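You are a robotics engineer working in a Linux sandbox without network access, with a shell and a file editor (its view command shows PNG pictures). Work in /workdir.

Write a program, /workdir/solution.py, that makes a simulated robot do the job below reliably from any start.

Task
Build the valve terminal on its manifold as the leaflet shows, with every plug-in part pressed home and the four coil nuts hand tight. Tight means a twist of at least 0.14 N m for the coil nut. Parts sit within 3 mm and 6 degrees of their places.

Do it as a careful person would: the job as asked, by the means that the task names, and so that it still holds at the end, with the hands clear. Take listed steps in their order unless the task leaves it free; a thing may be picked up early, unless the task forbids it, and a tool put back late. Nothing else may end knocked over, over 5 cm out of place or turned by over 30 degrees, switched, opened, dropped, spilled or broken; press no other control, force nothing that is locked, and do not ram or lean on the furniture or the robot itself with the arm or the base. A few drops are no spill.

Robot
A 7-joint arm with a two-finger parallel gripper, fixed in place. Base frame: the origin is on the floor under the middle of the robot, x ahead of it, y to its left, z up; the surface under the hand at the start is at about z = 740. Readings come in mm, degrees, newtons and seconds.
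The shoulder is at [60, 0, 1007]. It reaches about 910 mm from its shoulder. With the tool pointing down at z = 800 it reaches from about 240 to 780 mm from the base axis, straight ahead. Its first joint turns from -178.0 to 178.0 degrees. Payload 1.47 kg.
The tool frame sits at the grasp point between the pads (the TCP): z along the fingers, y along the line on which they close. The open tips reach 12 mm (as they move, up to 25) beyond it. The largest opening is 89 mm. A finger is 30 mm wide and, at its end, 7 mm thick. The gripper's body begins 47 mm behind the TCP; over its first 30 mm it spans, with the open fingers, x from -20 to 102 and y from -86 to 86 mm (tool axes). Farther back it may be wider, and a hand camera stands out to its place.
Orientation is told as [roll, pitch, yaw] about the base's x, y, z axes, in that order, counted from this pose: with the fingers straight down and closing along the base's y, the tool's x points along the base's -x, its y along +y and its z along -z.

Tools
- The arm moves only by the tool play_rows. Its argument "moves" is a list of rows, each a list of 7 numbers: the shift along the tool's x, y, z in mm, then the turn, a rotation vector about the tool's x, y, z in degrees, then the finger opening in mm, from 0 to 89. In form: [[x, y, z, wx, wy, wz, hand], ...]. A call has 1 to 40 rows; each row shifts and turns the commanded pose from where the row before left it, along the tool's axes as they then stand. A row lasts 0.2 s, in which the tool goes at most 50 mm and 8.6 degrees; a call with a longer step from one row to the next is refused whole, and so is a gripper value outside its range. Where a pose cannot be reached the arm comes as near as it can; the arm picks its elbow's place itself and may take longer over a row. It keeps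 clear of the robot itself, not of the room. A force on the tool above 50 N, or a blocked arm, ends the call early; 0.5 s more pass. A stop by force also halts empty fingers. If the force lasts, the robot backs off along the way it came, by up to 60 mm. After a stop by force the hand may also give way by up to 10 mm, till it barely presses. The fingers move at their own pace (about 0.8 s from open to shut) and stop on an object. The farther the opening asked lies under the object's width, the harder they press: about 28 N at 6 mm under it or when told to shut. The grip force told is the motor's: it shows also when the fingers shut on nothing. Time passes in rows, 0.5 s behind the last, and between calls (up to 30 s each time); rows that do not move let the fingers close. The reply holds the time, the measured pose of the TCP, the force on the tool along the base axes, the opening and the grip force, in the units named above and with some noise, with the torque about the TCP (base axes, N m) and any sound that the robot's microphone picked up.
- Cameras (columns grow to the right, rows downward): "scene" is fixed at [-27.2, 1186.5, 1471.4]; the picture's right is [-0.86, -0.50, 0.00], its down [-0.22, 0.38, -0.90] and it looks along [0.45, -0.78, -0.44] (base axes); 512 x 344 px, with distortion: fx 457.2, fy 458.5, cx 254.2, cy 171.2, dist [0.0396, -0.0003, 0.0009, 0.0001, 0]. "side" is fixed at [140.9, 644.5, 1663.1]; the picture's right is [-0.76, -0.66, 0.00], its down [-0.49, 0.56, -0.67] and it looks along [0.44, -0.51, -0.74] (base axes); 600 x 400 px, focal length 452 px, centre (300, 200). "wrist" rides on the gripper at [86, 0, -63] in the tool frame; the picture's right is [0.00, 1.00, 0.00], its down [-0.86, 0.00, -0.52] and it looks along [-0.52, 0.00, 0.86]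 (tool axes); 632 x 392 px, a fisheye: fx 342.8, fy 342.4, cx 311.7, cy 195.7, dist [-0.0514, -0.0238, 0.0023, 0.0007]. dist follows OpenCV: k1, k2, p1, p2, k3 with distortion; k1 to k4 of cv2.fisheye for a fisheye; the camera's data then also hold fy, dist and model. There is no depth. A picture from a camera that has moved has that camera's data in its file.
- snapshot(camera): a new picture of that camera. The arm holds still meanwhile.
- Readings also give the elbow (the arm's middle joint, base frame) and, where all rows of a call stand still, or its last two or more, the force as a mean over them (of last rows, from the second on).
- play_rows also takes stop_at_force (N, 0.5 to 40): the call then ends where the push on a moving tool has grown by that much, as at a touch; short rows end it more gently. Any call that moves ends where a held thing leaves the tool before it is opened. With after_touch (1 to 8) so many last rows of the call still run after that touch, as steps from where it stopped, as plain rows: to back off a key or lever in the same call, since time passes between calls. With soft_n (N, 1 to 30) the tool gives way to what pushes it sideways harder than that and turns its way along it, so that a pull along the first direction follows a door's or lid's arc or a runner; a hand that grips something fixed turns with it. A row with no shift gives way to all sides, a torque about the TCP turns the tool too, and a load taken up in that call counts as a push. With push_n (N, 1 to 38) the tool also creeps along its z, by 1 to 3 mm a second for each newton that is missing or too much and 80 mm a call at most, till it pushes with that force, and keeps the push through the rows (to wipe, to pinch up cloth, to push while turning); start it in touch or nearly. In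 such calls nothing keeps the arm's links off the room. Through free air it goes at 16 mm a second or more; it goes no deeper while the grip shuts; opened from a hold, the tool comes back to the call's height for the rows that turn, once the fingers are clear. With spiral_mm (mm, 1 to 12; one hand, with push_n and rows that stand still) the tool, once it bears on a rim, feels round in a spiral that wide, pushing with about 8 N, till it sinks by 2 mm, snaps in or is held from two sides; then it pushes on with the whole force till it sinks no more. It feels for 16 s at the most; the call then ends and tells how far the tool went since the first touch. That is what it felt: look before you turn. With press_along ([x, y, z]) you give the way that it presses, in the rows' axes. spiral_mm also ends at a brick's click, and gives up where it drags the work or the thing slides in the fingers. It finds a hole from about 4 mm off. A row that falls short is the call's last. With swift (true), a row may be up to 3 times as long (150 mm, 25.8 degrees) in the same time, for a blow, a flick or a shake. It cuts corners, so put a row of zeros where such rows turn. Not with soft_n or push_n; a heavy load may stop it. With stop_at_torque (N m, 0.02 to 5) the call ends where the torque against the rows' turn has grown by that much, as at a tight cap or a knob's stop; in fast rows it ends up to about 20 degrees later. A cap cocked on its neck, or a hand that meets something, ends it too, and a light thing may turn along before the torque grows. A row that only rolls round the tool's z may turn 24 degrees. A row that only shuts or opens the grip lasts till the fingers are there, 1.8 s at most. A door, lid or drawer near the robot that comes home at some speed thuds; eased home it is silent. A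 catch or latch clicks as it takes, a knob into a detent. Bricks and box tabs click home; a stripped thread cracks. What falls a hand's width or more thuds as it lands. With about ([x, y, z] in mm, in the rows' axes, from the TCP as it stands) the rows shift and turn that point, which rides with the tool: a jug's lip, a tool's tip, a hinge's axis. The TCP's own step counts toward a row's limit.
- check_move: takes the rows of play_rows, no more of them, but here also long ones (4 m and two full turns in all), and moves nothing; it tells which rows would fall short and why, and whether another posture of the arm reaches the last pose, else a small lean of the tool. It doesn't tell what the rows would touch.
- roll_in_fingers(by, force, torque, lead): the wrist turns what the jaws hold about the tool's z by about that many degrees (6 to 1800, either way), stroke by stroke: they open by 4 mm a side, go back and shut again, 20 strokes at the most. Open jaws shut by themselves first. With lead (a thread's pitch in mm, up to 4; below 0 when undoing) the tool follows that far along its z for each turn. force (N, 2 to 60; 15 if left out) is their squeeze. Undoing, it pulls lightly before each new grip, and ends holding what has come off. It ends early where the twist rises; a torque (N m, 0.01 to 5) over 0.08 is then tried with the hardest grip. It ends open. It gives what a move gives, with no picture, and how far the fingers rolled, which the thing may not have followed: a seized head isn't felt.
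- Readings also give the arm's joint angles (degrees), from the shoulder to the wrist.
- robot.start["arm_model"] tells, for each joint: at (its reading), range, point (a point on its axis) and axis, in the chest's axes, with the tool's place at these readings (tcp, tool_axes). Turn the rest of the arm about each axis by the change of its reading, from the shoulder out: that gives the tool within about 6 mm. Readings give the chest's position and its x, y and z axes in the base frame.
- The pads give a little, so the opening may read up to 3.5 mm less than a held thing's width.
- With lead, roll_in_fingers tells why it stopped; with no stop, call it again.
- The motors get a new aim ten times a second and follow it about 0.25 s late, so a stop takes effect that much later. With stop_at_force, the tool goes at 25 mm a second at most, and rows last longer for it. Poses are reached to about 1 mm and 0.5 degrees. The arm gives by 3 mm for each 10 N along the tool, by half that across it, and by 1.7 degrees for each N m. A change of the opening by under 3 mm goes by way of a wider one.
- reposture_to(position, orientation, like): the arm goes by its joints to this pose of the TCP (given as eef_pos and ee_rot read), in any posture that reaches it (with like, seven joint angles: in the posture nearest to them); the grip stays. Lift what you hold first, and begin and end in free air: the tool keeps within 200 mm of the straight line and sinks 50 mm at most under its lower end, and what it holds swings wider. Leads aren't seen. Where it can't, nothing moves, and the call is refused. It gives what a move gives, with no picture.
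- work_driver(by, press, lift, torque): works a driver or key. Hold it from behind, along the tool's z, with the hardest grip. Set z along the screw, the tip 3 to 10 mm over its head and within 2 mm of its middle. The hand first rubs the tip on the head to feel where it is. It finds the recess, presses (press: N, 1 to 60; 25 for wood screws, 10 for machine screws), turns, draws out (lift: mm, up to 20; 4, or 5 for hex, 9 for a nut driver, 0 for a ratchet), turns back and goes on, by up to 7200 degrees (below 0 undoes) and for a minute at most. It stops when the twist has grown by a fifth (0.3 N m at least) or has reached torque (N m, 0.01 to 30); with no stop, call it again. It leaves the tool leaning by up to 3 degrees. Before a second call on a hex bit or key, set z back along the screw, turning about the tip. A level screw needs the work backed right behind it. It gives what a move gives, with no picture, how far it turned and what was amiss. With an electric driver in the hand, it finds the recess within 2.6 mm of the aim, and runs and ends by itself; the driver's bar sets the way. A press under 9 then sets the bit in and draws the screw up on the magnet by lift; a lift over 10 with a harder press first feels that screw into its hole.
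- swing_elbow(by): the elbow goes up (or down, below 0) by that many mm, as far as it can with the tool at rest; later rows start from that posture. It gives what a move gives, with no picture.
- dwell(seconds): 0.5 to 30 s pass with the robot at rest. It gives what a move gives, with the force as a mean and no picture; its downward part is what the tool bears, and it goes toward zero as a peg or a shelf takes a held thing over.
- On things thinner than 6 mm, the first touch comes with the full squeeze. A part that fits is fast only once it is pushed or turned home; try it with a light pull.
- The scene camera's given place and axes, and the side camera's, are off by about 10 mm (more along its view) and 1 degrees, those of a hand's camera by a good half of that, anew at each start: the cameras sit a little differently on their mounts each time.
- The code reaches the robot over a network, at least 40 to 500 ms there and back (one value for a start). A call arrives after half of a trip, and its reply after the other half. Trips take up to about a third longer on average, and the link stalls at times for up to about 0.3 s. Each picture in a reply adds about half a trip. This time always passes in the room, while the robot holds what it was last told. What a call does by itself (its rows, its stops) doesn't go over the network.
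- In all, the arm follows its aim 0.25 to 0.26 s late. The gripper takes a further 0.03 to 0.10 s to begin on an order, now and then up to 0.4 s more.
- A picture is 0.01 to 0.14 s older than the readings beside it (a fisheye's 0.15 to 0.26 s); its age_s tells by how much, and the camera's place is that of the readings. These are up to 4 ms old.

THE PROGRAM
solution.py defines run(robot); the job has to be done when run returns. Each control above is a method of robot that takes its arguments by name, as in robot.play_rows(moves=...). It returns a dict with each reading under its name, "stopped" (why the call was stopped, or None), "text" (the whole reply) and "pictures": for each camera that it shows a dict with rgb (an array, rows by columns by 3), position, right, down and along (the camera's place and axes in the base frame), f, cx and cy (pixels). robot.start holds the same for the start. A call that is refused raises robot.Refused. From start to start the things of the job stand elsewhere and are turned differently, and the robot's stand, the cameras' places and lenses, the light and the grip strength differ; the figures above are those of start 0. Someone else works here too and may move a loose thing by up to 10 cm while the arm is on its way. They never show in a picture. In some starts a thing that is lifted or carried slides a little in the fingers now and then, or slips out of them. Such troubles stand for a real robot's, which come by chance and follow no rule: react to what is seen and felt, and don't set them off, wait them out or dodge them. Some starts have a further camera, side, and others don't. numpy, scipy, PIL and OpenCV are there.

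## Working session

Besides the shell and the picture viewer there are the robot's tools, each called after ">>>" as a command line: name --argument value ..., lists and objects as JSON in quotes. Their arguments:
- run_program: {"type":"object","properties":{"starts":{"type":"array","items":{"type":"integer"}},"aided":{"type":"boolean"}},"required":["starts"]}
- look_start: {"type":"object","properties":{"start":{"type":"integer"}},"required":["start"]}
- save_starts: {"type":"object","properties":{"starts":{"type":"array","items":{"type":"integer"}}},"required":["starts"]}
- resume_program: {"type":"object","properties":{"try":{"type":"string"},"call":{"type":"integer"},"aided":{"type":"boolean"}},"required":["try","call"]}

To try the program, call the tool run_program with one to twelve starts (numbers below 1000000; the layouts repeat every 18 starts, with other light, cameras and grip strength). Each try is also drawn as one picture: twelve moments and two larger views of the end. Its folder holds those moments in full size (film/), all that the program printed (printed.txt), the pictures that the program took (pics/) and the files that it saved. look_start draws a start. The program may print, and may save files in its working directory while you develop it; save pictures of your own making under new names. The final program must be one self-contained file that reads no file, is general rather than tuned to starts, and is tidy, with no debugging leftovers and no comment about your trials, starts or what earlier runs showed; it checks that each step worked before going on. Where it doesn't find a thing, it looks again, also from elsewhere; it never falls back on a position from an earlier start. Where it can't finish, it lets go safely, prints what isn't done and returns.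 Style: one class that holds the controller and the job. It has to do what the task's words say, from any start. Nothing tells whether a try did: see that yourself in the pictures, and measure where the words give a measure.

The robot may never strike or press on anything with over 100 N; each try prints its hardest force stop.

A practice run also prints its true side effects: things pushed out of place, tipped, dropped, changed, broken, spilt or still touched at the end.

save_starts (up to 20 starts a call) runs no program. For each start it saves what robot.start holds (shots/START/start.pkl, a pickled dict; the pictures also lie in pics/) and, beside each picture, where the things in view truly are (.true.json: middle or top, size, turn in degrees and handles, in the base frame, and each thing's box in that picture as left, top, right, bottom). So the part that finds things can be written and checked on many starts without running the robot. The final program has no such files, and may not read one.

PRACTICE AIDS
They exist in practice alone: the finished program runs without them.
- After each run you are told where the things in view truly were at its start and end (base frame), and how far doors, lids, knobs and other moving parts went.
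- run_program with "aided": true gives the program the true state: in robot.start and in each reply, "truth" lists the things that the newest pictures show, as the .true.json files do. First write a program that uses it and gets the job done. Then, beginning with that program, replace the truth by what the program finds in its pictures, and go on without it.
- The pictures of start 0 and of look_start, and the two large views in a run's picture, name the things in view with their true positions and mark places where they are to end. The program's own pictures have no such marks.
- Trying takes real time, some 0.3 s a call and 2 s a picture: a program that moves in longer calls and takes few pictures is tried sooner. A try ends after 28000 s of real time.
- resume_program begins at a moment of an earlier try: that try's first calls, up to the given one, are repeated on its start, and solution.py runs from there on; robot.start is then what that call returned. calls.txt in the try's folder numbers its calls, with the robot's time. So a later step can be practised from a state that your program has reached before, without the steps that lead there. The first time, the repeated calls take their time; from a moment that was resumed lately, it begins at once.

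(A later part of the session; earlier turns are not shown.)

```bash
cd /workdir; ls; wc -l core.py find.py plan.py job.py hooks.py; cat build.sh
```

```text
__pycache__
a.txt
b.txt
ba0.py
build.sh
cal0.npy
cal0b.npy
cal2.pkl
cal_all.pkl
calall.py
cam.py
col1.py
col2.py
col3.py
col4.py
collect_proto.py
cols.npy
core.py
core_old.py
core_v2.py
data
dev.py
ex.py
find.py
find_old.py
find_v2.py
findman_proto.py
fitman.py
fitparts.py
fix.pkl
geo.py
hooks.py
job.py
job_old.py
job_v2.py
man_rough.pkl
mont.py
mosaic.py
od.py
pics
plan.py
plan_old.py
plan_v2.py
rp.py
runs
shots
solution.py
start0
t1.py
t10.py
t11.py
t12.py
t13.py
t14.py
t15.py
t16.py
t17.py
t18.py
t19.py
t2.py
t20.py
t21.py
t22.py
t23.py
t24.py
t25.py
t26.py
t27.py
t28.py
t29.py
t3.py
t30.py
t31.py
t32.py
t4.py
t5.py
t6.py
t7.py
t8.py
t9.py
v
  487 core.py
  264 find.py
  272 plan.py
  606 job.py
   86 hooks.py
 1715 total
#!/bin/sh
# build.sh dev [extra files] | final
cd /workdir
if [ "$1" = final ]; then cat core.py find.py plan.py job.py > solution.py; else shift; cat core.py find.py plan.py job.py hooks.py "$@" > solution.py; fi
python3 -m py_compile solution.py
```

```bash
cd /workdir; sed -n 1,420p job.py
```

```text
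# ---------------------------------------------------------------- the job

STILL = np.zeros(6)
TIGHT = 0.17  # N m; the task asks for 0.14
NUT_CLEAR = 34  # an opening that turns freely round a nut


class ValveTerminal:
    """Controls the arm and does the job.  A step that fails raises RuntimeError and is tried again."""

    def __init__(self, robot):
        self.robot, self.opening, self.mount, self.balance = robot, 89, np.eye(4), None
        self.manifold, self.furnishings, self.loose, self.held = None, [], [], None
        self.goals = [SimpleNamespace(kind=kind, shape=PARTS[kind], place=place, pose=None, done=False) for kind, place in STEPS]
        self.view, self.surveys, self.unfound = None, 0, Counter()  # the newest view; the parts that the last survey missed
        self.mishaps = []  # places to look at before going on
        self.snapped, self.unseated = False, []  # whether a snap was heard; places where a part may have come loose
        self.read(robot.start)
        self.aim = self.tool

    @property
    def built(self):
        return [goal for goal in self.goals if goal.done]

    @property
    def unbuilt(self):
        return [goal for goal in self.goals if not goal.done]

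    # ------------------------------------------------------------ moving

    def read(self, reply):
        self.reply = reply
        self.tool = pose_of(Rotation.from_euler("xyz", reply["ee_rot"], degrees=True).as_matrix() @ DOWN, reply["eef_pos"])
        self.twist = to_polar(self.tool, 180 - reply["joint angles"][6])[5]
        self.snapped |= "snap" in str(reply.get("heard"))
        if "pop" in str(reply.get("heard")):
            self.unseated.append(self.tool[:3, 3])

    def fail(self, reason):
        """Ends a try with a mishap at the hand's place."""
        self.mishaps.append(self.tool[:3, 3])
        raise RuntimeError(reason)

    def play(self, rows, **options):
        """Plays rows of shifts and turns; tells whether something stopped them."""
        for first in range(0, len(rows), 40):
            batch = rows[first:first + 40]
            self.read(self.robot.play_rows(moves=[[*map(float, row), float(self.opening)] for row in batch], **options))
            for row in batch:
                self.aim = self.aim @ pose_of(turn(row[3:]), row[:3])
            lag = inv(self.aim) @ self.tool
            if self.reply["stopped"] or "push_n" in options or norm(lag[:3, 3]) > 3 or norm(turn_of(lag)) > 2:
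                self.aim = self.tool
            if self.held and (self.reply["width"] < 4 or "left the tool" in str(self.reply["stopped"])):
                self.held = None
                self.fail("it slipped out of the fingers")
            if self.held and abs(self.reply["width"] - self.held.width) > 4.5:
                self.held.badly = True
            if self.reply["stopped"]:
                return True
        return False

    def move(self, *poses, step=48, **options):
        return self.play(rows_along([self.aim, *poses], step) + [STILL], **options)

    def rise(self, height):
        self.move(shifted(self.aim, height * UP))

    def set_fingers(self, opening):
        self.opening = opening
        self.play([STILL] * 2)

    def settle_at(self, pose, **options):
        """Corrects the aim till the tool stands at the pose; tells whether something stopped it."""
        for _ in range(4):
            error, twist = (pose - self.tool)[:3, 3], turn_of(pose @ inv(self.tool))
            if norm(error[:2]) < 0.6 and abs(error[2]) < 1 and norm(twist) < 0.6:
                break
            if self.move(pose_of(turn(twist) @ self.aim[:3, :3], self.aim[:3, 3] + error), **options):
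                return True
        self.aim = self.tool  # later moves keep the correction
        return False

    def push_down(self, force, rows=8, **options):
        self.play([STILL] * rows, push_n=force, press_along=(-self.aim[2, :3]).tolist(), **options)

    def ease_off(self, opening):
        """Opens the fingers after a push, which leaves the commanded pose deeper than the tool."""
        self.set_fingers(opening)
        self.aim = self.tool

    def terrain(self, without=None):
        fixed = [make_thing(shape, self.manifold) for shape in (MANIFOLD_OUTLINE, PIN_ROWS, CARTONS, WALLS)]
        return make_terrain([thing for thing in fixed + self.furnishings + self.built + self.loose if thing is not without], self.manifold[2, 3])

    def shortfall(self, poses):
        """Why the arm does not get through the poses; empty if it does."""
        rows = rows_along(poses, np.inf, np.inf)
        return str(self.robot.check_move(moves=[[*map(float, row), float(self.opening)] for row in rows]).get("would fall short", ""))

    def routes_to(self, goal, terrain):
        load = apply(inv(self.held.hold), self.held.part.shape.corners) if self.held else np.zeros((0, 3))
        return routes(terrain, self.aim, self.twist, goal, self.held.width if self.held else self.opening, load)

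    def route_to(self, goal, terrain, *beyond):
        """Poses that lead to the goal; None if the arm does not get there and on through the poses beyond."""
        for poses in self.routes_to(goal, terrain)[:2]:
            shortfall = self.shortfall(poses + list(beyond))
            if not shortfall:
                return poses
        if re.search("joint [135] at its end", shortfall) and abs(self.reply["joint angles"][2]) > 45:
            self.follow(self.routes_to(home_pose(bearing(self.tool[:3, 3])), terrain)[0])
            self.go_home(bearing(self.tool[:3, 3]))
            return self.route_to(goal, terrain, *beyond) if abs(self.reply["joint angles"][2]) < 45 else None
        return None

    def follow(self, poses):
        unseated = len(self.unseated)
        if self.move(*poses[1:], poses[-1]) or len(self.unseated) > unseated:
            self.fail("the arm met something on its way")

    def go_home(self, around):
        """Brings the arm into its plain posture, high over the bench."""
        self.robot.reposture_to(position=home_pose(around)[:3, 3].tolist(), orientation=[0, 0, around + 30], like=[around, -20, 0, 118, 0, 80, 150])
        self.read(self.robot.dwell(seconds=0.5))
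        self.aim = self.tool

    def travel(self, goal, terrain):
        poses = self.route_to(goal, terrain)
        if poses is None:
            self.move(shifted(self.aim, -40 * self.aim[:3, 2]), stop_at_force=5)
            raise RuntimeError("the arm does not get there")
        self.follow(poses)

    def hover(self, tool, terrain, opening, back):
        """The tool's pose drawn back along the fingers, and raised if that is too low to travel."""
        tool = shifted(tool, -back * tool[:3, 2])
        return shifted(tool, max(0, -headroom(terrain, tool[None], opening)[0]) * UP)

    # ------------------------------------------------------------ looking

    def look(self):
        picture = self.robot.snapshot(camera="wrist")["pictures"]["wrist"]
        self.view = make_view(picture, self.tool, self.reply["width"], self.mount)
        return self.view

    def looks(self, shots):
        """Pictures from those of the (eye, target, twist) shots that the arm reaches."""
        terrain, views = self.terrain(), []
        if self.opening < 89:
            self.move(self.hover(self.aim, terrain, 89, 0))
            self.set_fingers(89)
        for shot in shots:
            poses = self.route_to(viewpoint(terrain, *shot), terrain)
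            if poses is not None:
                self.follow(poses)
                views.append(self.look())
        return views

    def ring(self, target, twists, distance):
        """Shots of the target from several sides, each with the fingers pointing down."""
        sights = [(upright_tool(target, twist) @ CAMERA)[:3, 2] for twist in twists]
        return [(target - distance * sight, target, twist) for sight, twist in zip(sights, twists)]

    def rate(self, views, clutter=()):
        for view in views:
            rate_paints(view, self.balance)
            mask_paints(view, clutter)

    def find_manifold(self):
        """Finds the manifold, and on it calibrates the hand camera's mount and colours."""
        bench = 740
        view = make_view(self.robot.start["pictures"]["wrist"], self.tool, self.reply["width"], self.mount)
        sure, pose = find_manifold(view, bench)
        for around in (0, 25, -25, 0):
            if sure < 1:
                self.go_home(around)
                sure, pose = max((sure, pose), find_manifold(self.look(), bench), key=lambda found: found[0])
        self.manifold = pose
        self.furnishings = [make_thing(shape, pose @ start) for shape, start in FURNISHINGS]
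        near, far = apply(pose, np.array([(0, 60, 30), (0, -80, 30)]))
        shots = self.ring(near, (30, 90, 170), 190) + self.ring(far, (190, 270, 330), 190)
        close = self.looks(shots if self.twist < 180 else shots[::-1])
        views = close + self.looks(self.survey_shots())
        pose, _, mount = fit_edges(MANIFOLD, pose, views, (50, 50, 0.01, 0.01, 0.01, 5), (25, 20, 16, 12, 9, 6, 4), mount=np.eye(4))
        self.manifold, met, self.mount = fit_edges(MANIFOLD, pose, views, (50, 50, 5, 0.01, 0.01, 5), (3, 3, 2, 2, 2), mount=mount)
        if met < 0.6:
            raise RuntimeError("the manifold was not found")
        for goal in self.goals:
            goal.pose = self.manifold @ pose_of(place=goal.place)
        beside = grid(np.r_[-200:-80:8, 70:190:8], np.arange(-190, 190, 8), [0])
        self.balance = colour_balance(close, apply(self.manifold, beside), BENCH_RGB)
        self.survey(views)

    def survey_shots(self):
        """Passes along the bench; later surveys look from other places, and also along its near edge."""
        spots, shots = np.linspace(-570, 540, 9) + (0, 40, -30)[self.surveys % 3], []
        passes = ((-120, -100, 90), (100, 150, 270), (-250, -240, 230))[:2 + (self.surveys > 0)]
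        for eye, target, twist in passes:
            shots += [(*apply(self.manifold, np.array([(eye, y, 300 - self.surveys % 2 * 30), (target, y, 0)])), twist) for y in spots]
            spots = spots[::-1]
        return shots if self.twist < 180 else shots[::-1]

    def survey(self, views=None):
        """Finds the trays, the leaflet and all loose parts anew."""
        if views is None:
            ends = apply(self.manifold, np.array([(0, 90, 30), (0, -110, 30)]))
            views = self.looks(self.survey_shots() + [shot for end in ends for shot in self.ring(end, (90, 180, 270), 220)])
        self.surveys += 1
        self.rate(views, [(make_thing(MANIFOLD_OUTLINE, self.manifold), PAINTS)])
        for thing in self.furnishings:
            thing.pose = find_furnishing(thing.shape, thing.pose, views)[0]
        floors = [apply(tray.pose, grid(np.arange(-100, 101, 10), np.arange(-95, 96, 10), [4])) for tray in self.furnishings[1:]]
        self.balance = colour_balance(views, np.vstack(floors), TRAY_RGB)
        self.loose = []
        self.search(views, apply(self.manifold, grid(np.arange(-330, 330, 4), np.arange(-610, 590, 4), [0])).reshape(165, -1, 3))
        self.unfound = self.missing()

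    def look_round(self, place):
        """Finds anew the loose parts round a place, from close by."""
        place = np.r_[place[:2], self.manifold[2, 3] + 15]
        views = self.looks(self.ring(place, (60, 130, 230, 300) if self.twist < 180 else (300, 230, 130, 60), 230))
        self.loose = [part for part in self.loose if abs(middle_of(part) - place)[:2].max() > 70]
        self.search(views, place + grid(np.arange(-140, 141, 4), np.arange(-140, 141, 4), [0]).reshape(71, -1, 3))

    def missing(self):
        return Counter(goal.kind for goal in self.unbuilt) - Counter(part.kind for part in self.loose)

    def search(self, views, places):
        """Looks for the missing parts on a grid of places, and for those still missing on top of the manifold."""
        outline, leaflet = make_thing(MANIFOLD_OUTLINE, self.manifold), make_thing(LEAFLET_OUTLINE, self.furnishings[0].pose)
        clutter = [(thing, PAINTS) for thing in (leaflet, make_thing(CARTONS, self.manifold), make_thing(BEYOND_BENCH, self.manifold))]
        clutter += [(thing, {prism[3] for prism in thing.shape.prisms}) for thing in self.built]
        clutter += [(make_thing(PIN_ROWS, self.manifold), ("brass", "yellow"))]
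        floor, blinds = make_terrain([outline] + self.furnishings[1:] + self.built, self.manifold[2, 3], (0, -3, 8)), [outline, leaflet] + self.built
        self.rate(views, clutter + [(outline, ("grey", "white", "black", "tray"))])
        self.loose += find_parts(views, self.missing(), places, floor, blinds, self.loose, 0.58)
        if self.missing() and (self.surveys > 1 or self.missing() - self.unfound and self.built):
            self.rate(views, clutter)
            deck = apply(self.manifold, grid(np.arange(-72, 73, 4), np.arange(-220, 190, 4), [0])).reshape(37, -1, 3)
            for margin in (-3, 8):  # on the lowest surface, then across gaps
                floor.layers[-3] = floor.layers[margin]
                self.loose += find_parts(views, self.missing(), deck, floor, blinds, self.loose, 0.72)

    def others(self, thing):
        return [other for other in [make_thing(MANIFOLD_OUTLINE, self.manifold)] + self.built + self.loose if other is not thing]

    def confirm(self, part):
        """Whether a picture shows the part where it is believed to lie; if so its pose is refined."""
        view, others = self.look(), self.others(part)
        steps = grid(np.arange(-4, 5), np.arange(-4, 5), [0], [0], [0], np.arange(-6, 7, 2))
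        support = seek_edges(part.shape, part.pose, view, steps, np.eye(3), others) - 0.004 * norm(steps, axis=1)
        start = nudged(part.shape, part.pose, steps[support.argmax()])
        pose, met, _ = fit_edges(part.shape, start, [view], (2, 2, 0.01, 0.01, 0.01, 3), (4, 3, 3), others)
        self.rate([view])
        rate, _ = agreement(make_thing(part.shape, pose), [view])
        if met + rate / 200 < 0.5 or rate < 0:
            return False
        part.pose = pose
        return True

    def look_in_hand(self):
        """Measures how the part sits between the fingers; one that has slid or turned much is held badly."""
        view, shape, closing = self.look(), self.held.part.shape, self.tool[:3, 1]
        pose, level = self.tool @ inv(self.held.hold), unit(np.cross(UP, closing))
        axes = np.c_[level, closing, np.cross(level, closing)]
        steps = grid(np.arange(-7, 8), [0], np.arange(-4, 25), [0], np.arange(-25, 26, 2.5), [0])
        support = seek_edges(shape, pose, view, steps, axes) - 0.02 * np.sqrt(norm(steps * (2, 0, 0.6, 0, 0.4, 0), axis=1))
        step = steps[support.argmax()]
        pose, met, _ = fit_edges(shape, nudged(shape, pose, step, axes), [view], (0.3, 0.1, 0.3, 0.1, 1, 0.1), (5, 4, 3), axes=axes)
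        if met > 0.35:
            self.held.hold = inv(pose) @ self.tool
            self.held.badly |= norm(step[:3]) > (3.5 if self.held.part.kind == "nut" else 7) or abs(step[4]) > 12

    def inspect(self, goal):
        """How high a part stands over its goal; inf if it is not seen there from any side."""
        for twist in (np.clip(self.twist, 40, 320), 90, 180, 270):
            views = self.looks(self.ring(middle_of(goal), [twist], 165))
            self.rate(views)
            height = height_over(goal, views[0], self.others(goal)) if views else np.inf
            if height < np.inf:
                break
        return height

    def sits(self, goal):
        """Whether a part is seen in its place; one that stands high is pressed home first."""
        height = self.inspect(goal)
        if 2.5 < height < np.inf:
            self.press(goal)
            height = self.inspect(goal)
        return height < (np.inf if goal.kind == "nut" else 2.5)

    def review(self, goals):
        """Looks whether built parts are still in their places; those that are not will be built in again."""
        self.view = None
        for goal in sorted(goals, key=lambda goal: goal.place[1] - goal.place[2] / 100):
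            if self.view is None or height_over(goal, self.view, self.others(goal)) > 2:
                goal.done = self.sits(goal)

    # ------------------------------------------------------------ handling parts

    def plan_grasps(self, parts, goal):
        """Grasps of any of the parts, best first; skewed ones only where no straight one fits."""
        terrains = [(part, self.terrain(part)) for part in parts]
        grasps = [grasp for part, terrain in terrains for grasp in grasps_of(part, terrain, goal)]
        if len(grasps) < 20 and not parts[0].shape.round:
            grasps += [grasp for part, terrain in terrains for skew in (12, -12, 24, -24, 36, -36) for grasp in grasps_of(part, terrain, goal, skew)]
        return sorted(grasps, key=lambda grasp: grasp.cost)

    def reachable_grasp(self, grasps):
        """The first of the grasps that the arm reaches, with the poses that lead over it."""
        terrain, refused = self.terrain(), []
        for grasp in grasps:
            if len(refused) < 12 and all(norm(turn_of(inv(grasp.tool) @ tool)) > 12 for tool in refused):
                self.opening = max(grasp.opening, 50)
                poses = self.route_to(self.hover(grasp.tool, terrain, self.opening, 70), terrain, shifted(grasp.tool, 50 * UP), grasp.tool)
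                if poses is not None:
                    return grasp, poses
                refused.append(grasp.tool)
        raise RuntimeError("the arm reaches no grasp")

    def pick(self, grasps):
        """Looks at a part once more from close by, grasps it and lifts it."""
        grasp, poses = self.reachable_grasp(grasps)
        part, before = grasp.part, grasp.part.pose
        self.follow(poses)
        if not self.confirm(part):
            self.look_round(middle_of(part))
            raise RuntimeError("it is not where it was")
        moved = middle_of(part) - apply(before, part.shape.middle)[0]
        tool = shifted(grasp.tool, moved) if part.shape.round and abs(before[2, 2]) > 0.9 else part.pose @ inv(before) @ grasp.tool
        approach = unit(UP - tool[:3, 1] * tool[2, 1])
        self.opening = grasp.opening
        over = shifted(tool, 20 * approach + (max(self.aim[2, 3] - tool[2, 3], 60) - 20) * UP)
        self.move(over)
        self.settle_at(over)
        self.move(shifted(tool, 20 * approach), tool, stop_at_force=6)
        if norm((self.tool - tool)[:3, 3]) < 4:
            self.set_fingers(0)
        width = self.reply["width"]
        if not grasp.width - 4.5 < width < grasp.span + 2.5 or self.opening > 0:
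            self.set_fingers(grasp.opening)
            self.rise(80)
            self.look_round(middle_of(part))
            raise RuntimeError("the fingers did not close on it")
        error, grasp.badly = inv(tool) @ self.tool, width > grasp.width + 2.5
        grasp.hold = grasp.hold @ pose_of(turn(turn_of(error) * LEFT), error[:3, 3] * (1, 0, 1))
        if grasp.badly:  # held across its corners, as it lay
            grasp.hold, grasp.width = inv(part.pose) @ self.tool, round(width)
        self.loose = [other for other in self.loose if other is not part]
        self.held = grasp
        self.move(shifted(self.aim, 15 * UP), step=6)

    def release(self):
        width, self.held = self.held.width, None
        self.ease_off(min(width + RELEASE, 89))

    def park(self):
        """Sets the held part down on a bare place."""
        terrain, grasp = self.terrain(), self.held
        for spot in open_spots(terrain, self.manifold, self.tool[:3, 3])[:200:20]:
            cost, pose = parking(terrain, grasp, spot)
            if np.isfinite(cost) and self.route_to(shifted(pose @ grasp.hold, 70 * UP), terrain):
                break
        self.travel(shifted(pose @ grasp.hold, 70 * UP), terrain)
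        self.look_in_hand()
        tool = pose @ grasp.hold
        self.settle_at(shifted(tool, 60 * UP))
        if not self.move(shifted(tool, 4 * UP), stop_at_force=3):
            self.move(shifted(tool, -8 * UP), step=1, stop_at_force=1.5)
        self.loose.append(make_thing(grasp.part.shape, pose, grasp.part.kind))
        self.release()
        self.rise(70)
        if grasp.badly:
            self.look_round(spot)

    def touch(self, tool, terrain):
        """Brings the closed finger tips to just over a pose."""
        self.opening = 0
        self.travel(self.hover(tool, terrain, 0, 30), terrain)
        self.settle_at(shifted(tool, (self.aim[2, 3] - tool[2, 3]) * UP))
        self.move(shifted(tool, 2 * UP), stop_at_force=3)

    def drag(self, part):
        """Slides a boxed-in part into the open, with the closed finger tips pressed on its top."""
        tool, way = dragging(self.terrain(part), part)
        self.touch(tool, self.terrain())
        self.push_down(5)
        self.play([np.r_[2.5 * way @ self.aim[:3, :3], 0, 0, 0]] * 20, push_n=5, stop_at_force=15)
        self.rise(70)
        self.look_round(middle_of(part) + 25 * way)

    def pose_for(self, goal, terrain):
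        """The tool's pose with the held part at its goal, or None if it needs another hold."""
        cost, tool = placing(terrain, self.held, goal)
        return tool if np.isfinite(cost) and not self.held.badly else None

    def bring_over(self, goal):
        """Takes the held part to just over where it enters; gives the tool's pose at the goal, or None if it needs another hold."""
        terrain, entry = self.terrain(), self.held.part.shape.entry
        tool = self.pose_for(goal, terrain)
        if tool is not None:
            self.travel(shifted(tool, (entry + 40) * UP), terrain)
            self.look_in_hand()
            tool = self.pose_for(goal, terrain)
        if tool is not None:
            self.travel(shifted(tool, (entry + 40) * UP), terrain)
            if self.move(shifted(tool, (entry + 8) * UP), stop_at_force=3) or self.settle_at(shifted(tool, (entry + 2.5) * UP), stop_at_force=3):
                self.withdraw("it touched something too soon")
        return tool

    def withdraw(self, reason):
        self.held.badly = True
        self.rise(45)
        self.fail(reason)

    def plug_in(self, tool):
        """Feels the held part onto its pins, stem or port and pushes it home."""
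```

```bash
cd /workdir; sed -n 420,610p job.py; cat hooks.py
```

```text
        """Feels the held part onto its pins, stem or port and pushes it home."""
        entry, force, self.snapped = self.held.part.shape.entry, 8 if self.held.part.kind == "coil" else 13, False
        self.push_down(force, 12, spiral_mm=4)
        if not self.snapped:
            self.push_down(force, soft_n=2)
        if not self.snapped and self.tool[2, 3] - tool[2, 3] > max(entry - 8, 3):
            self.withdraw("it did not go in")
        if not self.snapped and self.held.part.kind != "coil":
            self.unseated.append(self.tool[:3, 3])
        self.release()
        self.rise(60)

    def press(self, thing):
        """Presses a built part home with the closed finger tips."""
        terrain, skin = self.terrain(), apply(thing.pose, thing.shape.skin)
        top = skin[skin[:, 2] > skin[:, 2].max() - 1].mean(0)
        top[2] = height_at(terrain, top, 8)
        self.touch(pose_of(self.manifold[:3, :3] @ turn(180 * UP) @ DOWN, top + tip_depth(0) * UP), terrain)
        self.push_down(16)
        self.rise(50)

    def press_unseated(self):
        """Presses home the plug-in parts near which one was heard coming loose, or not heard snapping in."""
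        for thing in self.built:
            if thing.kind not in ("coil", "nut") and any(abs(place - middle_of(thing))[1] < 32 for place in self.unseated):
                self.press(thing)
        self.unseated = []

    def roll(self, degrees, step, axis=UP, **options):
        count = int(abs(degrees) / step) + 1
        return self.play([np.r_[0, 0, 0, axis * degrees / count]] * count + [STILL] * 2, **options)

    def comes_off(self):
        """Lifts the held nut off its stem; one that has caught the thread holds back or bears the valve, and is put back."""
        holds_back = self.move(shifted(self.aim, 12 * UP), step=1, stop_at_force=3)
        self.play([STILL] * 5)
        if holds_back or self.reply["mean force"][2] < -1.1:
            self.push_down(5)
            return False
        return True

    def turn_nut_over(self):
        """Takes away a held nut that has slid past the thread: it takes it from one side only."""
        flip, middle = turn(180 * LEFT), PARTS["nut"].middle
        self.held.hold, self.held.badly = pose_of(flip, middle - flip @ middle) @ self.held.hold, False
        self.rise(45)
        raise RuntimeError("it is upside down")

    def start_nut(self):
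        """Gives the held nut its first turn, about its own axis; it has caught the thread if it sinks a little."""
        nut, above = inv(self.held.hold), self.tool[2, 3]
        self.push_down(3, 6)
        touching = self.tool[2, 3]
        self.roll(310, 8.3, -nut[:3, 2], about=nut[:3, 3].tolist(), push_n=3, press_along=(-nut[:3, 2]).tolist(), stop_at_torque=0.1)
        if above - self.tool[2, 3] > 7.5 and self.comes_off():
            self.turn_nut_over()
        if touching - self.tool[2, 3] < 0.4 and self.comes_off():
            self.withdraw("it did not catch the thread")
        self.held = None
        self.ease_off(NUT_CLEAR)

    def regrip_nut(self, nut, twist, opening):
        """Takes a new hold of a nut on its thread, with the finger tips well above the coil."""
        tool = upright_tool(nut.pose[:3, 3] + (6 + tip_depth(22)) * UP, twist)
        self.move(upright_tool(tool[:3, 3], self.twist))
        self.roll(self.twist - twist, 23)
        self.settle_at(tool)
        self.set_fingers(opening)
        if abs(self.reply["width"] - 21.5) > 3:
            self.set_fingers(NUT_CLEAR)
            self.rise(60)
            self.fail("it is not on its thread")

    def tighten(self, nut):
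        """Runs a started nut down with a light grip, then tightens it slowly with a firm one."""
        seated = False
        self.unseated.append(middle_of(nut))
        for _ in range(12):
            self.regrip_nut(nut, 200 if seated else 345, 0 if seated else 17.3)
            resists = self.roll(94, 2.5, stop_at_torque=TIGHT) if seated else self.roll(330, 23, push_n=3, stop_at_torque=0.08)
            self.ease_off(NUT_CLEAR)
            if seated and resists:
                self.rise(60)
                return
            seated = resists
        self.regrip_nut(nut, 180, 0)
        self.held = SimpleNamespace(part=nut, hold=inv(nut.pose) @ self.tool, width=22, most_lean=0, badly=False)
        if self.comes_off():
            self.turn_nut_over()
        self.release()
        self.rise(60)
        self.fail("it does not get tight")

    # ------------------------------------------------------------ the steps

    def fetch(self, goal):
        """Picks up a part that has fallen on the manifold, or else one for the goal; looks for it or makes room round it if need be."""
        while self.missing() - self.unfound or not any(part.kind == goal.kind for part in self.loose):
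            if self.surveys > 8:
                raise RuntimeError("it was not found")
            self.survey()
        strays = [part for part in self.loose if inside(OVER_DECK, apply(inv(self.manifold), middle_of(part)))[0]]
        parts = strays[:1] or [part for part in self.loose if part.kind == goal.kind]
        grasps = self.plan_grasps(parts, goal.pose if parts[0].kind == goal.kind else None)
        if not grasps:
            self.drag(parts[0])
            raise RuntimeError("there was no room to grasp it")
        self.pick(grasps)

    def build_in(self, goal):
        """One try at a step; a part that needs another hold is only set down."""
        if not self.held:
            self.fetch(goal)
        tool = self.bring_over(goal.pose) if self.held.part.kind == goal.kind else None
        if tool is None:
            self.park()
            return
        if goal.kind == "nut":
            self.start_nut()
        else:
            self.plug_in(tool)
        self.secure(goal)

    def secure(self, goal):
        """Tightens or presses home a part that has been put in its place, and looks whether it sits there."""
        if goal.kind == "nut":
            self.tighten(goal)
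        goal.done = True
        self.press_unseated()
        goal.done = self.sits(goal)
        if not goal.done:
            self.look_round(middle_of(goal))
            raise RuntimeError("it does not sit in its place")

    def recover(self):
        """Looks what has become of the parts round the last mishap; one may have fallen into its place."""
        place, goal = self.mishaps[-1], self.unbuilt[0]
        self.mishaps = [other for other in self.mishaps if norm((other - place)[:2]) > 30]
        self.review([thing for thing in self.built if norm((middle_of(thing) - place)[:2]) < 75])
        if goal is self.unbuilt[0] and norm((middle_of(goal) - place)[:2]) < 40 and self.inspect(goal) < 11:
            self.set_fingers(NUT_CLEAR)
            self.travel(upright_tool(middle_of(goal) + 75 * UP, 345), self.terrain())
            self.unseated.append(middle_of(goal))
            self.secure(goal)
        else:
            self.look_round(place)

    def build(self):
        self.find_manifold()
        tries = Counter()
        while self.unbuilt:
            goal = self.unbuilt[0]
            tries[goal.place] += 1
            if tries[goal.place] > 24:
                raise RuntimeError(f"the {goal.kind} could not be built in")
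            try:
                if self.mishaps and not self.held:
                    self.recover()
                else:
                    self.build_in(goal)
                if not self.unbuilt:
                    self.review(self.goals)
            except (RuntimeError, self.robot.Refused) as trouble:
                print(f"{goal.kind}: {trouble}")

    def let_go(self):
        """Sets down what the hand still holds, on a bare place or else right below, and takes the hand clear."""
        for _ in range(3):
            with contextlib.suppress(RuntimeError, self.robot.Refused):
                if self.held:
                    self.park()
        with contextlib.suppress(RuntimeError):
            if self.held:
                self.move(shifted(self.aim, (self.manifold[2, 3] - self.aim[2, 3]) * UP), stop_at_force=2)
                self.release()
        self.rise(60)

    def run(self):
        try:
            self.build()
        except (RuntimeError, self.robot.Refused) as trouble:
            print(f"Stopped, as {trouble}. Not done: {', '.join(goal.kind for goal in self.unbuilt)}.")
        self.let_go()


def run(robot):
    ValveTerminal(robot).run()


# ================= dev hooks (not in the final file)
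import time as _t, pickle as _p, resource as _r, traceback as _tb
CAP = 2900
np.set_printoptions(suppress=True, precision=1, linewidth=250)
_F = open('log.txt', 'w', buffering=1); _S = SimpleNamespace(depth=0, t=0, n=0, calls=0, job=None, truth=None, view=None)
def L(*a): print(f'{_S.calls:4d} {_S.t:6.0f}', ' ' * _S.depth, *a, file=_F)
_STD = ('pictures','truth','text','elbow','chest position','chest axes','joint angles','time_s','wrist','scene','side',"joints allow a turn about the tool's z of",'stopped','eef_pos','ee_rot','force','mean force','ft_torque','width','finger_force','arm_model')
class _Proxy:
    def __init__(s, r): s.r = r; s.start = r.start; s.Refused = r.Refused
    def __getattr__(s, name):
        def f(**k):
            _S.calls += 1; o = getattr(s.r, name)(**k); _S.t = o.get('time_s', _S.t)
            if _S.t > CAP: raise KeyboardInterrupt('time cap')
            if 'truth' in o: _S.truth = o['truth']
            if name == 'check_move':
                if 'would fall short' in o: L('. check', o['text'][:230].replace('\n', ' '))
            elif name != 'snapshot':
                opt = {a: (np.round(b, 2).tolist() if a != 'moves' else len(b)) for a, b in k.items() if a not in ('press_along', 'about')}
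                L('.', opt, o['eef_pos'], o['ee_rot'], 'F', o.get('mean force', o['force']), 'J', *np.round(o['joint angles'])[[0, 1, 2, 6]].astype(int), 'Tz', o['ft_torque'][2], 'w', o['width'], o['finger_force'], ('STOP ' + str(o['stopped'])[:90]) if o['stopped'] else '', {a: b for a, b in o.items() if a not in _STD} or '')
            return o
        return f
def _true(kind, place):
    name = {'coil': 'solenoid coil', 'nut': 'coil nut'}.get(kind, 'air valve' if 'valve' in kind else kind)
    c = [t for t in _S.truth or [] if t['name'] == name]
    return min(c, key=lambda t: norm(np.array(t['centre']) - place)) if c else None
def _err(kind, pose):
    c = apply(pose, PARTS[kind].middle)[0]; t = _true(kind, c)
    if not t: return ''
    return f"ERR {c - t['centre']} yaw {0 if PARTS[kind].round else (np.degrees(np.arctan2(pose[1, 0], pose[0, 0])) - t['yaw'] - 90 + 180) % 360 - 180:.1f} tilt {angle(pose[:3, 2], UP):.0f}/{t['tilt']}"
def _wrap(name, before=None, after=None):
    f = getattr(ValveTerminal, name)
    def g(self, *a, **k):
        L('>', name, before(self, *a, **k) if before else ''); _S.depth += 1; c = _t.process_time(); _S.where = getattr(_S, 'where', []) + [name]
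        try: r = f(self, *a, **k)
        except Exception as e: L('!!', name, repr(e)); raise
        finally: _S.depth -= 1; _S.where.pop()
        if after: L('<', name, after(self, r, *a, **k), f'cpu {_t.process_time() - c:.1f}')
        return r
    setattr(ValveTerminal, name, g)
def _rel(j, p): return apply(inv(j.manifold), p)[0].round()
def _state(j):
    c = lambda ts: [(t.kind, t.pose) for t in ts]
    return dict(manifold=j.manifold, mount=j.mount, balance=j.balance, furn=[t.pose for t in j.furnishings], loose=c(j.loose), built=c(j.built), done=[g.done for g in j.goals], surveys=j.surveys, unfound=j.unfound,
                held=j.held and (j.held.part.kind, j.held.hold, j.held.width, j.held.most_lean), opening=j.opening, calls=_S.calls)
_look = ValveTerminal.look
def _l(self):
    v = _look(self); _S.n += 1; _S.view = v
    d = {k: x for k, x in vars(v).items() if k not in ('rgb', 'free')}; d.update(png=cv2.imencode('.png', v.rgb)[1].tobytes(), truth=_S.truth, where=list(_S.where), state=_state(self), subject=getattr(_S, 'subject', None))
    _p.dump(d, open(f'v{_S.n:03d}.pkl', 'wb')); L('picture', _S.n); return v
ValveTerminal.look = _l
_fit = fit_edges
def fit_edges(shape, pose, views, *a, **k):
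    r = _fit(shape, pose, views, *a, **k); _S.met = r[1]
    if _S.where[-1] in ('find_manifold',): L('met', round(r[1], 2), r[0][:3, 3], r[2][:3, 3])
    return r
_ag = agreement
def agreement(*a):
    _S.ag = _ag(*a); return _S.ag
_ff = find_furnishing
def find_furnishing(*a):
    r = _ff(*a); L('furnishing', _rel(_S.job, r[0][:3, 3]), round(r[1], 2)); return r
def _subj(j, t): _S.subject = (t.kind, t.pose); _S.pose = t.pose; return f'{t.kind} {_rel(j, middle_of(t))}'
def _h0(j): _S.hold = j.held.hold; return ''
def _h1(j, r):
    d = inv(j.held.hold) @ _S.hold; mid = j.held.part.shape.middle
    return f"badly {j.held.badly} met {_S.met:.2f} moved {(apply(inv(j.held.hold), mid) - apply(inv(_S.hold), mid))[0]} pitch {turn_of(d)[1]:.1f} new {_err(j.held.part.kind, j.tool @ inv(j.held.hold))} old {_err(j.held.part.kind, j.tool @ inv(_S.hold))}"
_found = lambda j, r, *a: f"{len(j.loose)} missing {dict(j.missing())} " + '; '.join(f'{p.kind} {_rel(j, middle_of(p))} {_err(p.kind, p.pose)}' for p in j.loose if _true(p.kind, middle_of(p)) and norm(_true(p.kind, middle_of(p))['centre'] - middle_of(p)) > 2.5)
_wrap('find_manifold'); _wrap('survey', None, _found); _wrap('look_round', lambda j, p: _rel(j, p), _found)
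_wrap('confirm', _subj, lambda j, r, p: f'{r} met {_S.met:.2f} rate {_S.ag[0]:.0f} moved {(p.pose - _S.pose)[:3, 3]} {_err(p.kind, p.pose)}')
_wrap('look_in_hand', _h0, _h1); _wrap('inspect', _subj, lambda j, r, t: f'{r:.1f} {np.round(np.array(height_over.info) * (100, 1, 100, 1, 1), 1)} {_err(t.kind, t.pose)}')
_wrap('plan_grasps', None, lambda j, r, *a: len(r))
_wrap('reachable_grasp', None, lambda j, r, *a: f'{r[0].part.kind} {_rel(j, middle_of(r[0].part))} cost {r[0].cost:.1f} lean {angle(r[0].hold[:3, 2], -UP):.0f} tilt {angle(r[0].tool[:3, 2], -UP):.0f} twist {to_polar(r[0].tool)[5]:.0f} w {r[0].width}/{r[0].opening} hold {r[0].hold[:3, 3]}')
_wrap('build_in', lambda j, g: f'{g.kind} ========')
_wrap('plug_in', lambda j, t: f'home z {t[2, 3]:.1f} off {(j.tool - t)[:3, 3]}', lambda j, r, t: j.snapped)
_wrap('tighten', None, lambda j, r, t: f"{r} coil {_err('coil', shifted(t.pose, -26 * UP))} nut {_err('nut', t.pose)}")
_wrap('comes_off', None, lambda j, r: r)
for _n in ('pick', 'park', 'bring_over', 'press', 'start_nut', 'drag', 'recover', 'go_home', 'review', 'let_go'):
    if hasattr(ValveTerminal, _n): _wrap(_n)
def run(robot):
    _S.where = ['run']; j = _S.job = ValveTerminal(_Proxy(robot))
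    try:
        RESUME(j) if 'RESUME' in globals() else j.run()
    except BaseException: L(_tb.format_exc()); print(_tb.format_exc()[-500:])
    print('time', round(_S.t), 'cpu', round(_t.process_time()), 'MB', _r.getrusage(0).ru_maxrss // 1024, 'pics', _S.n)
```

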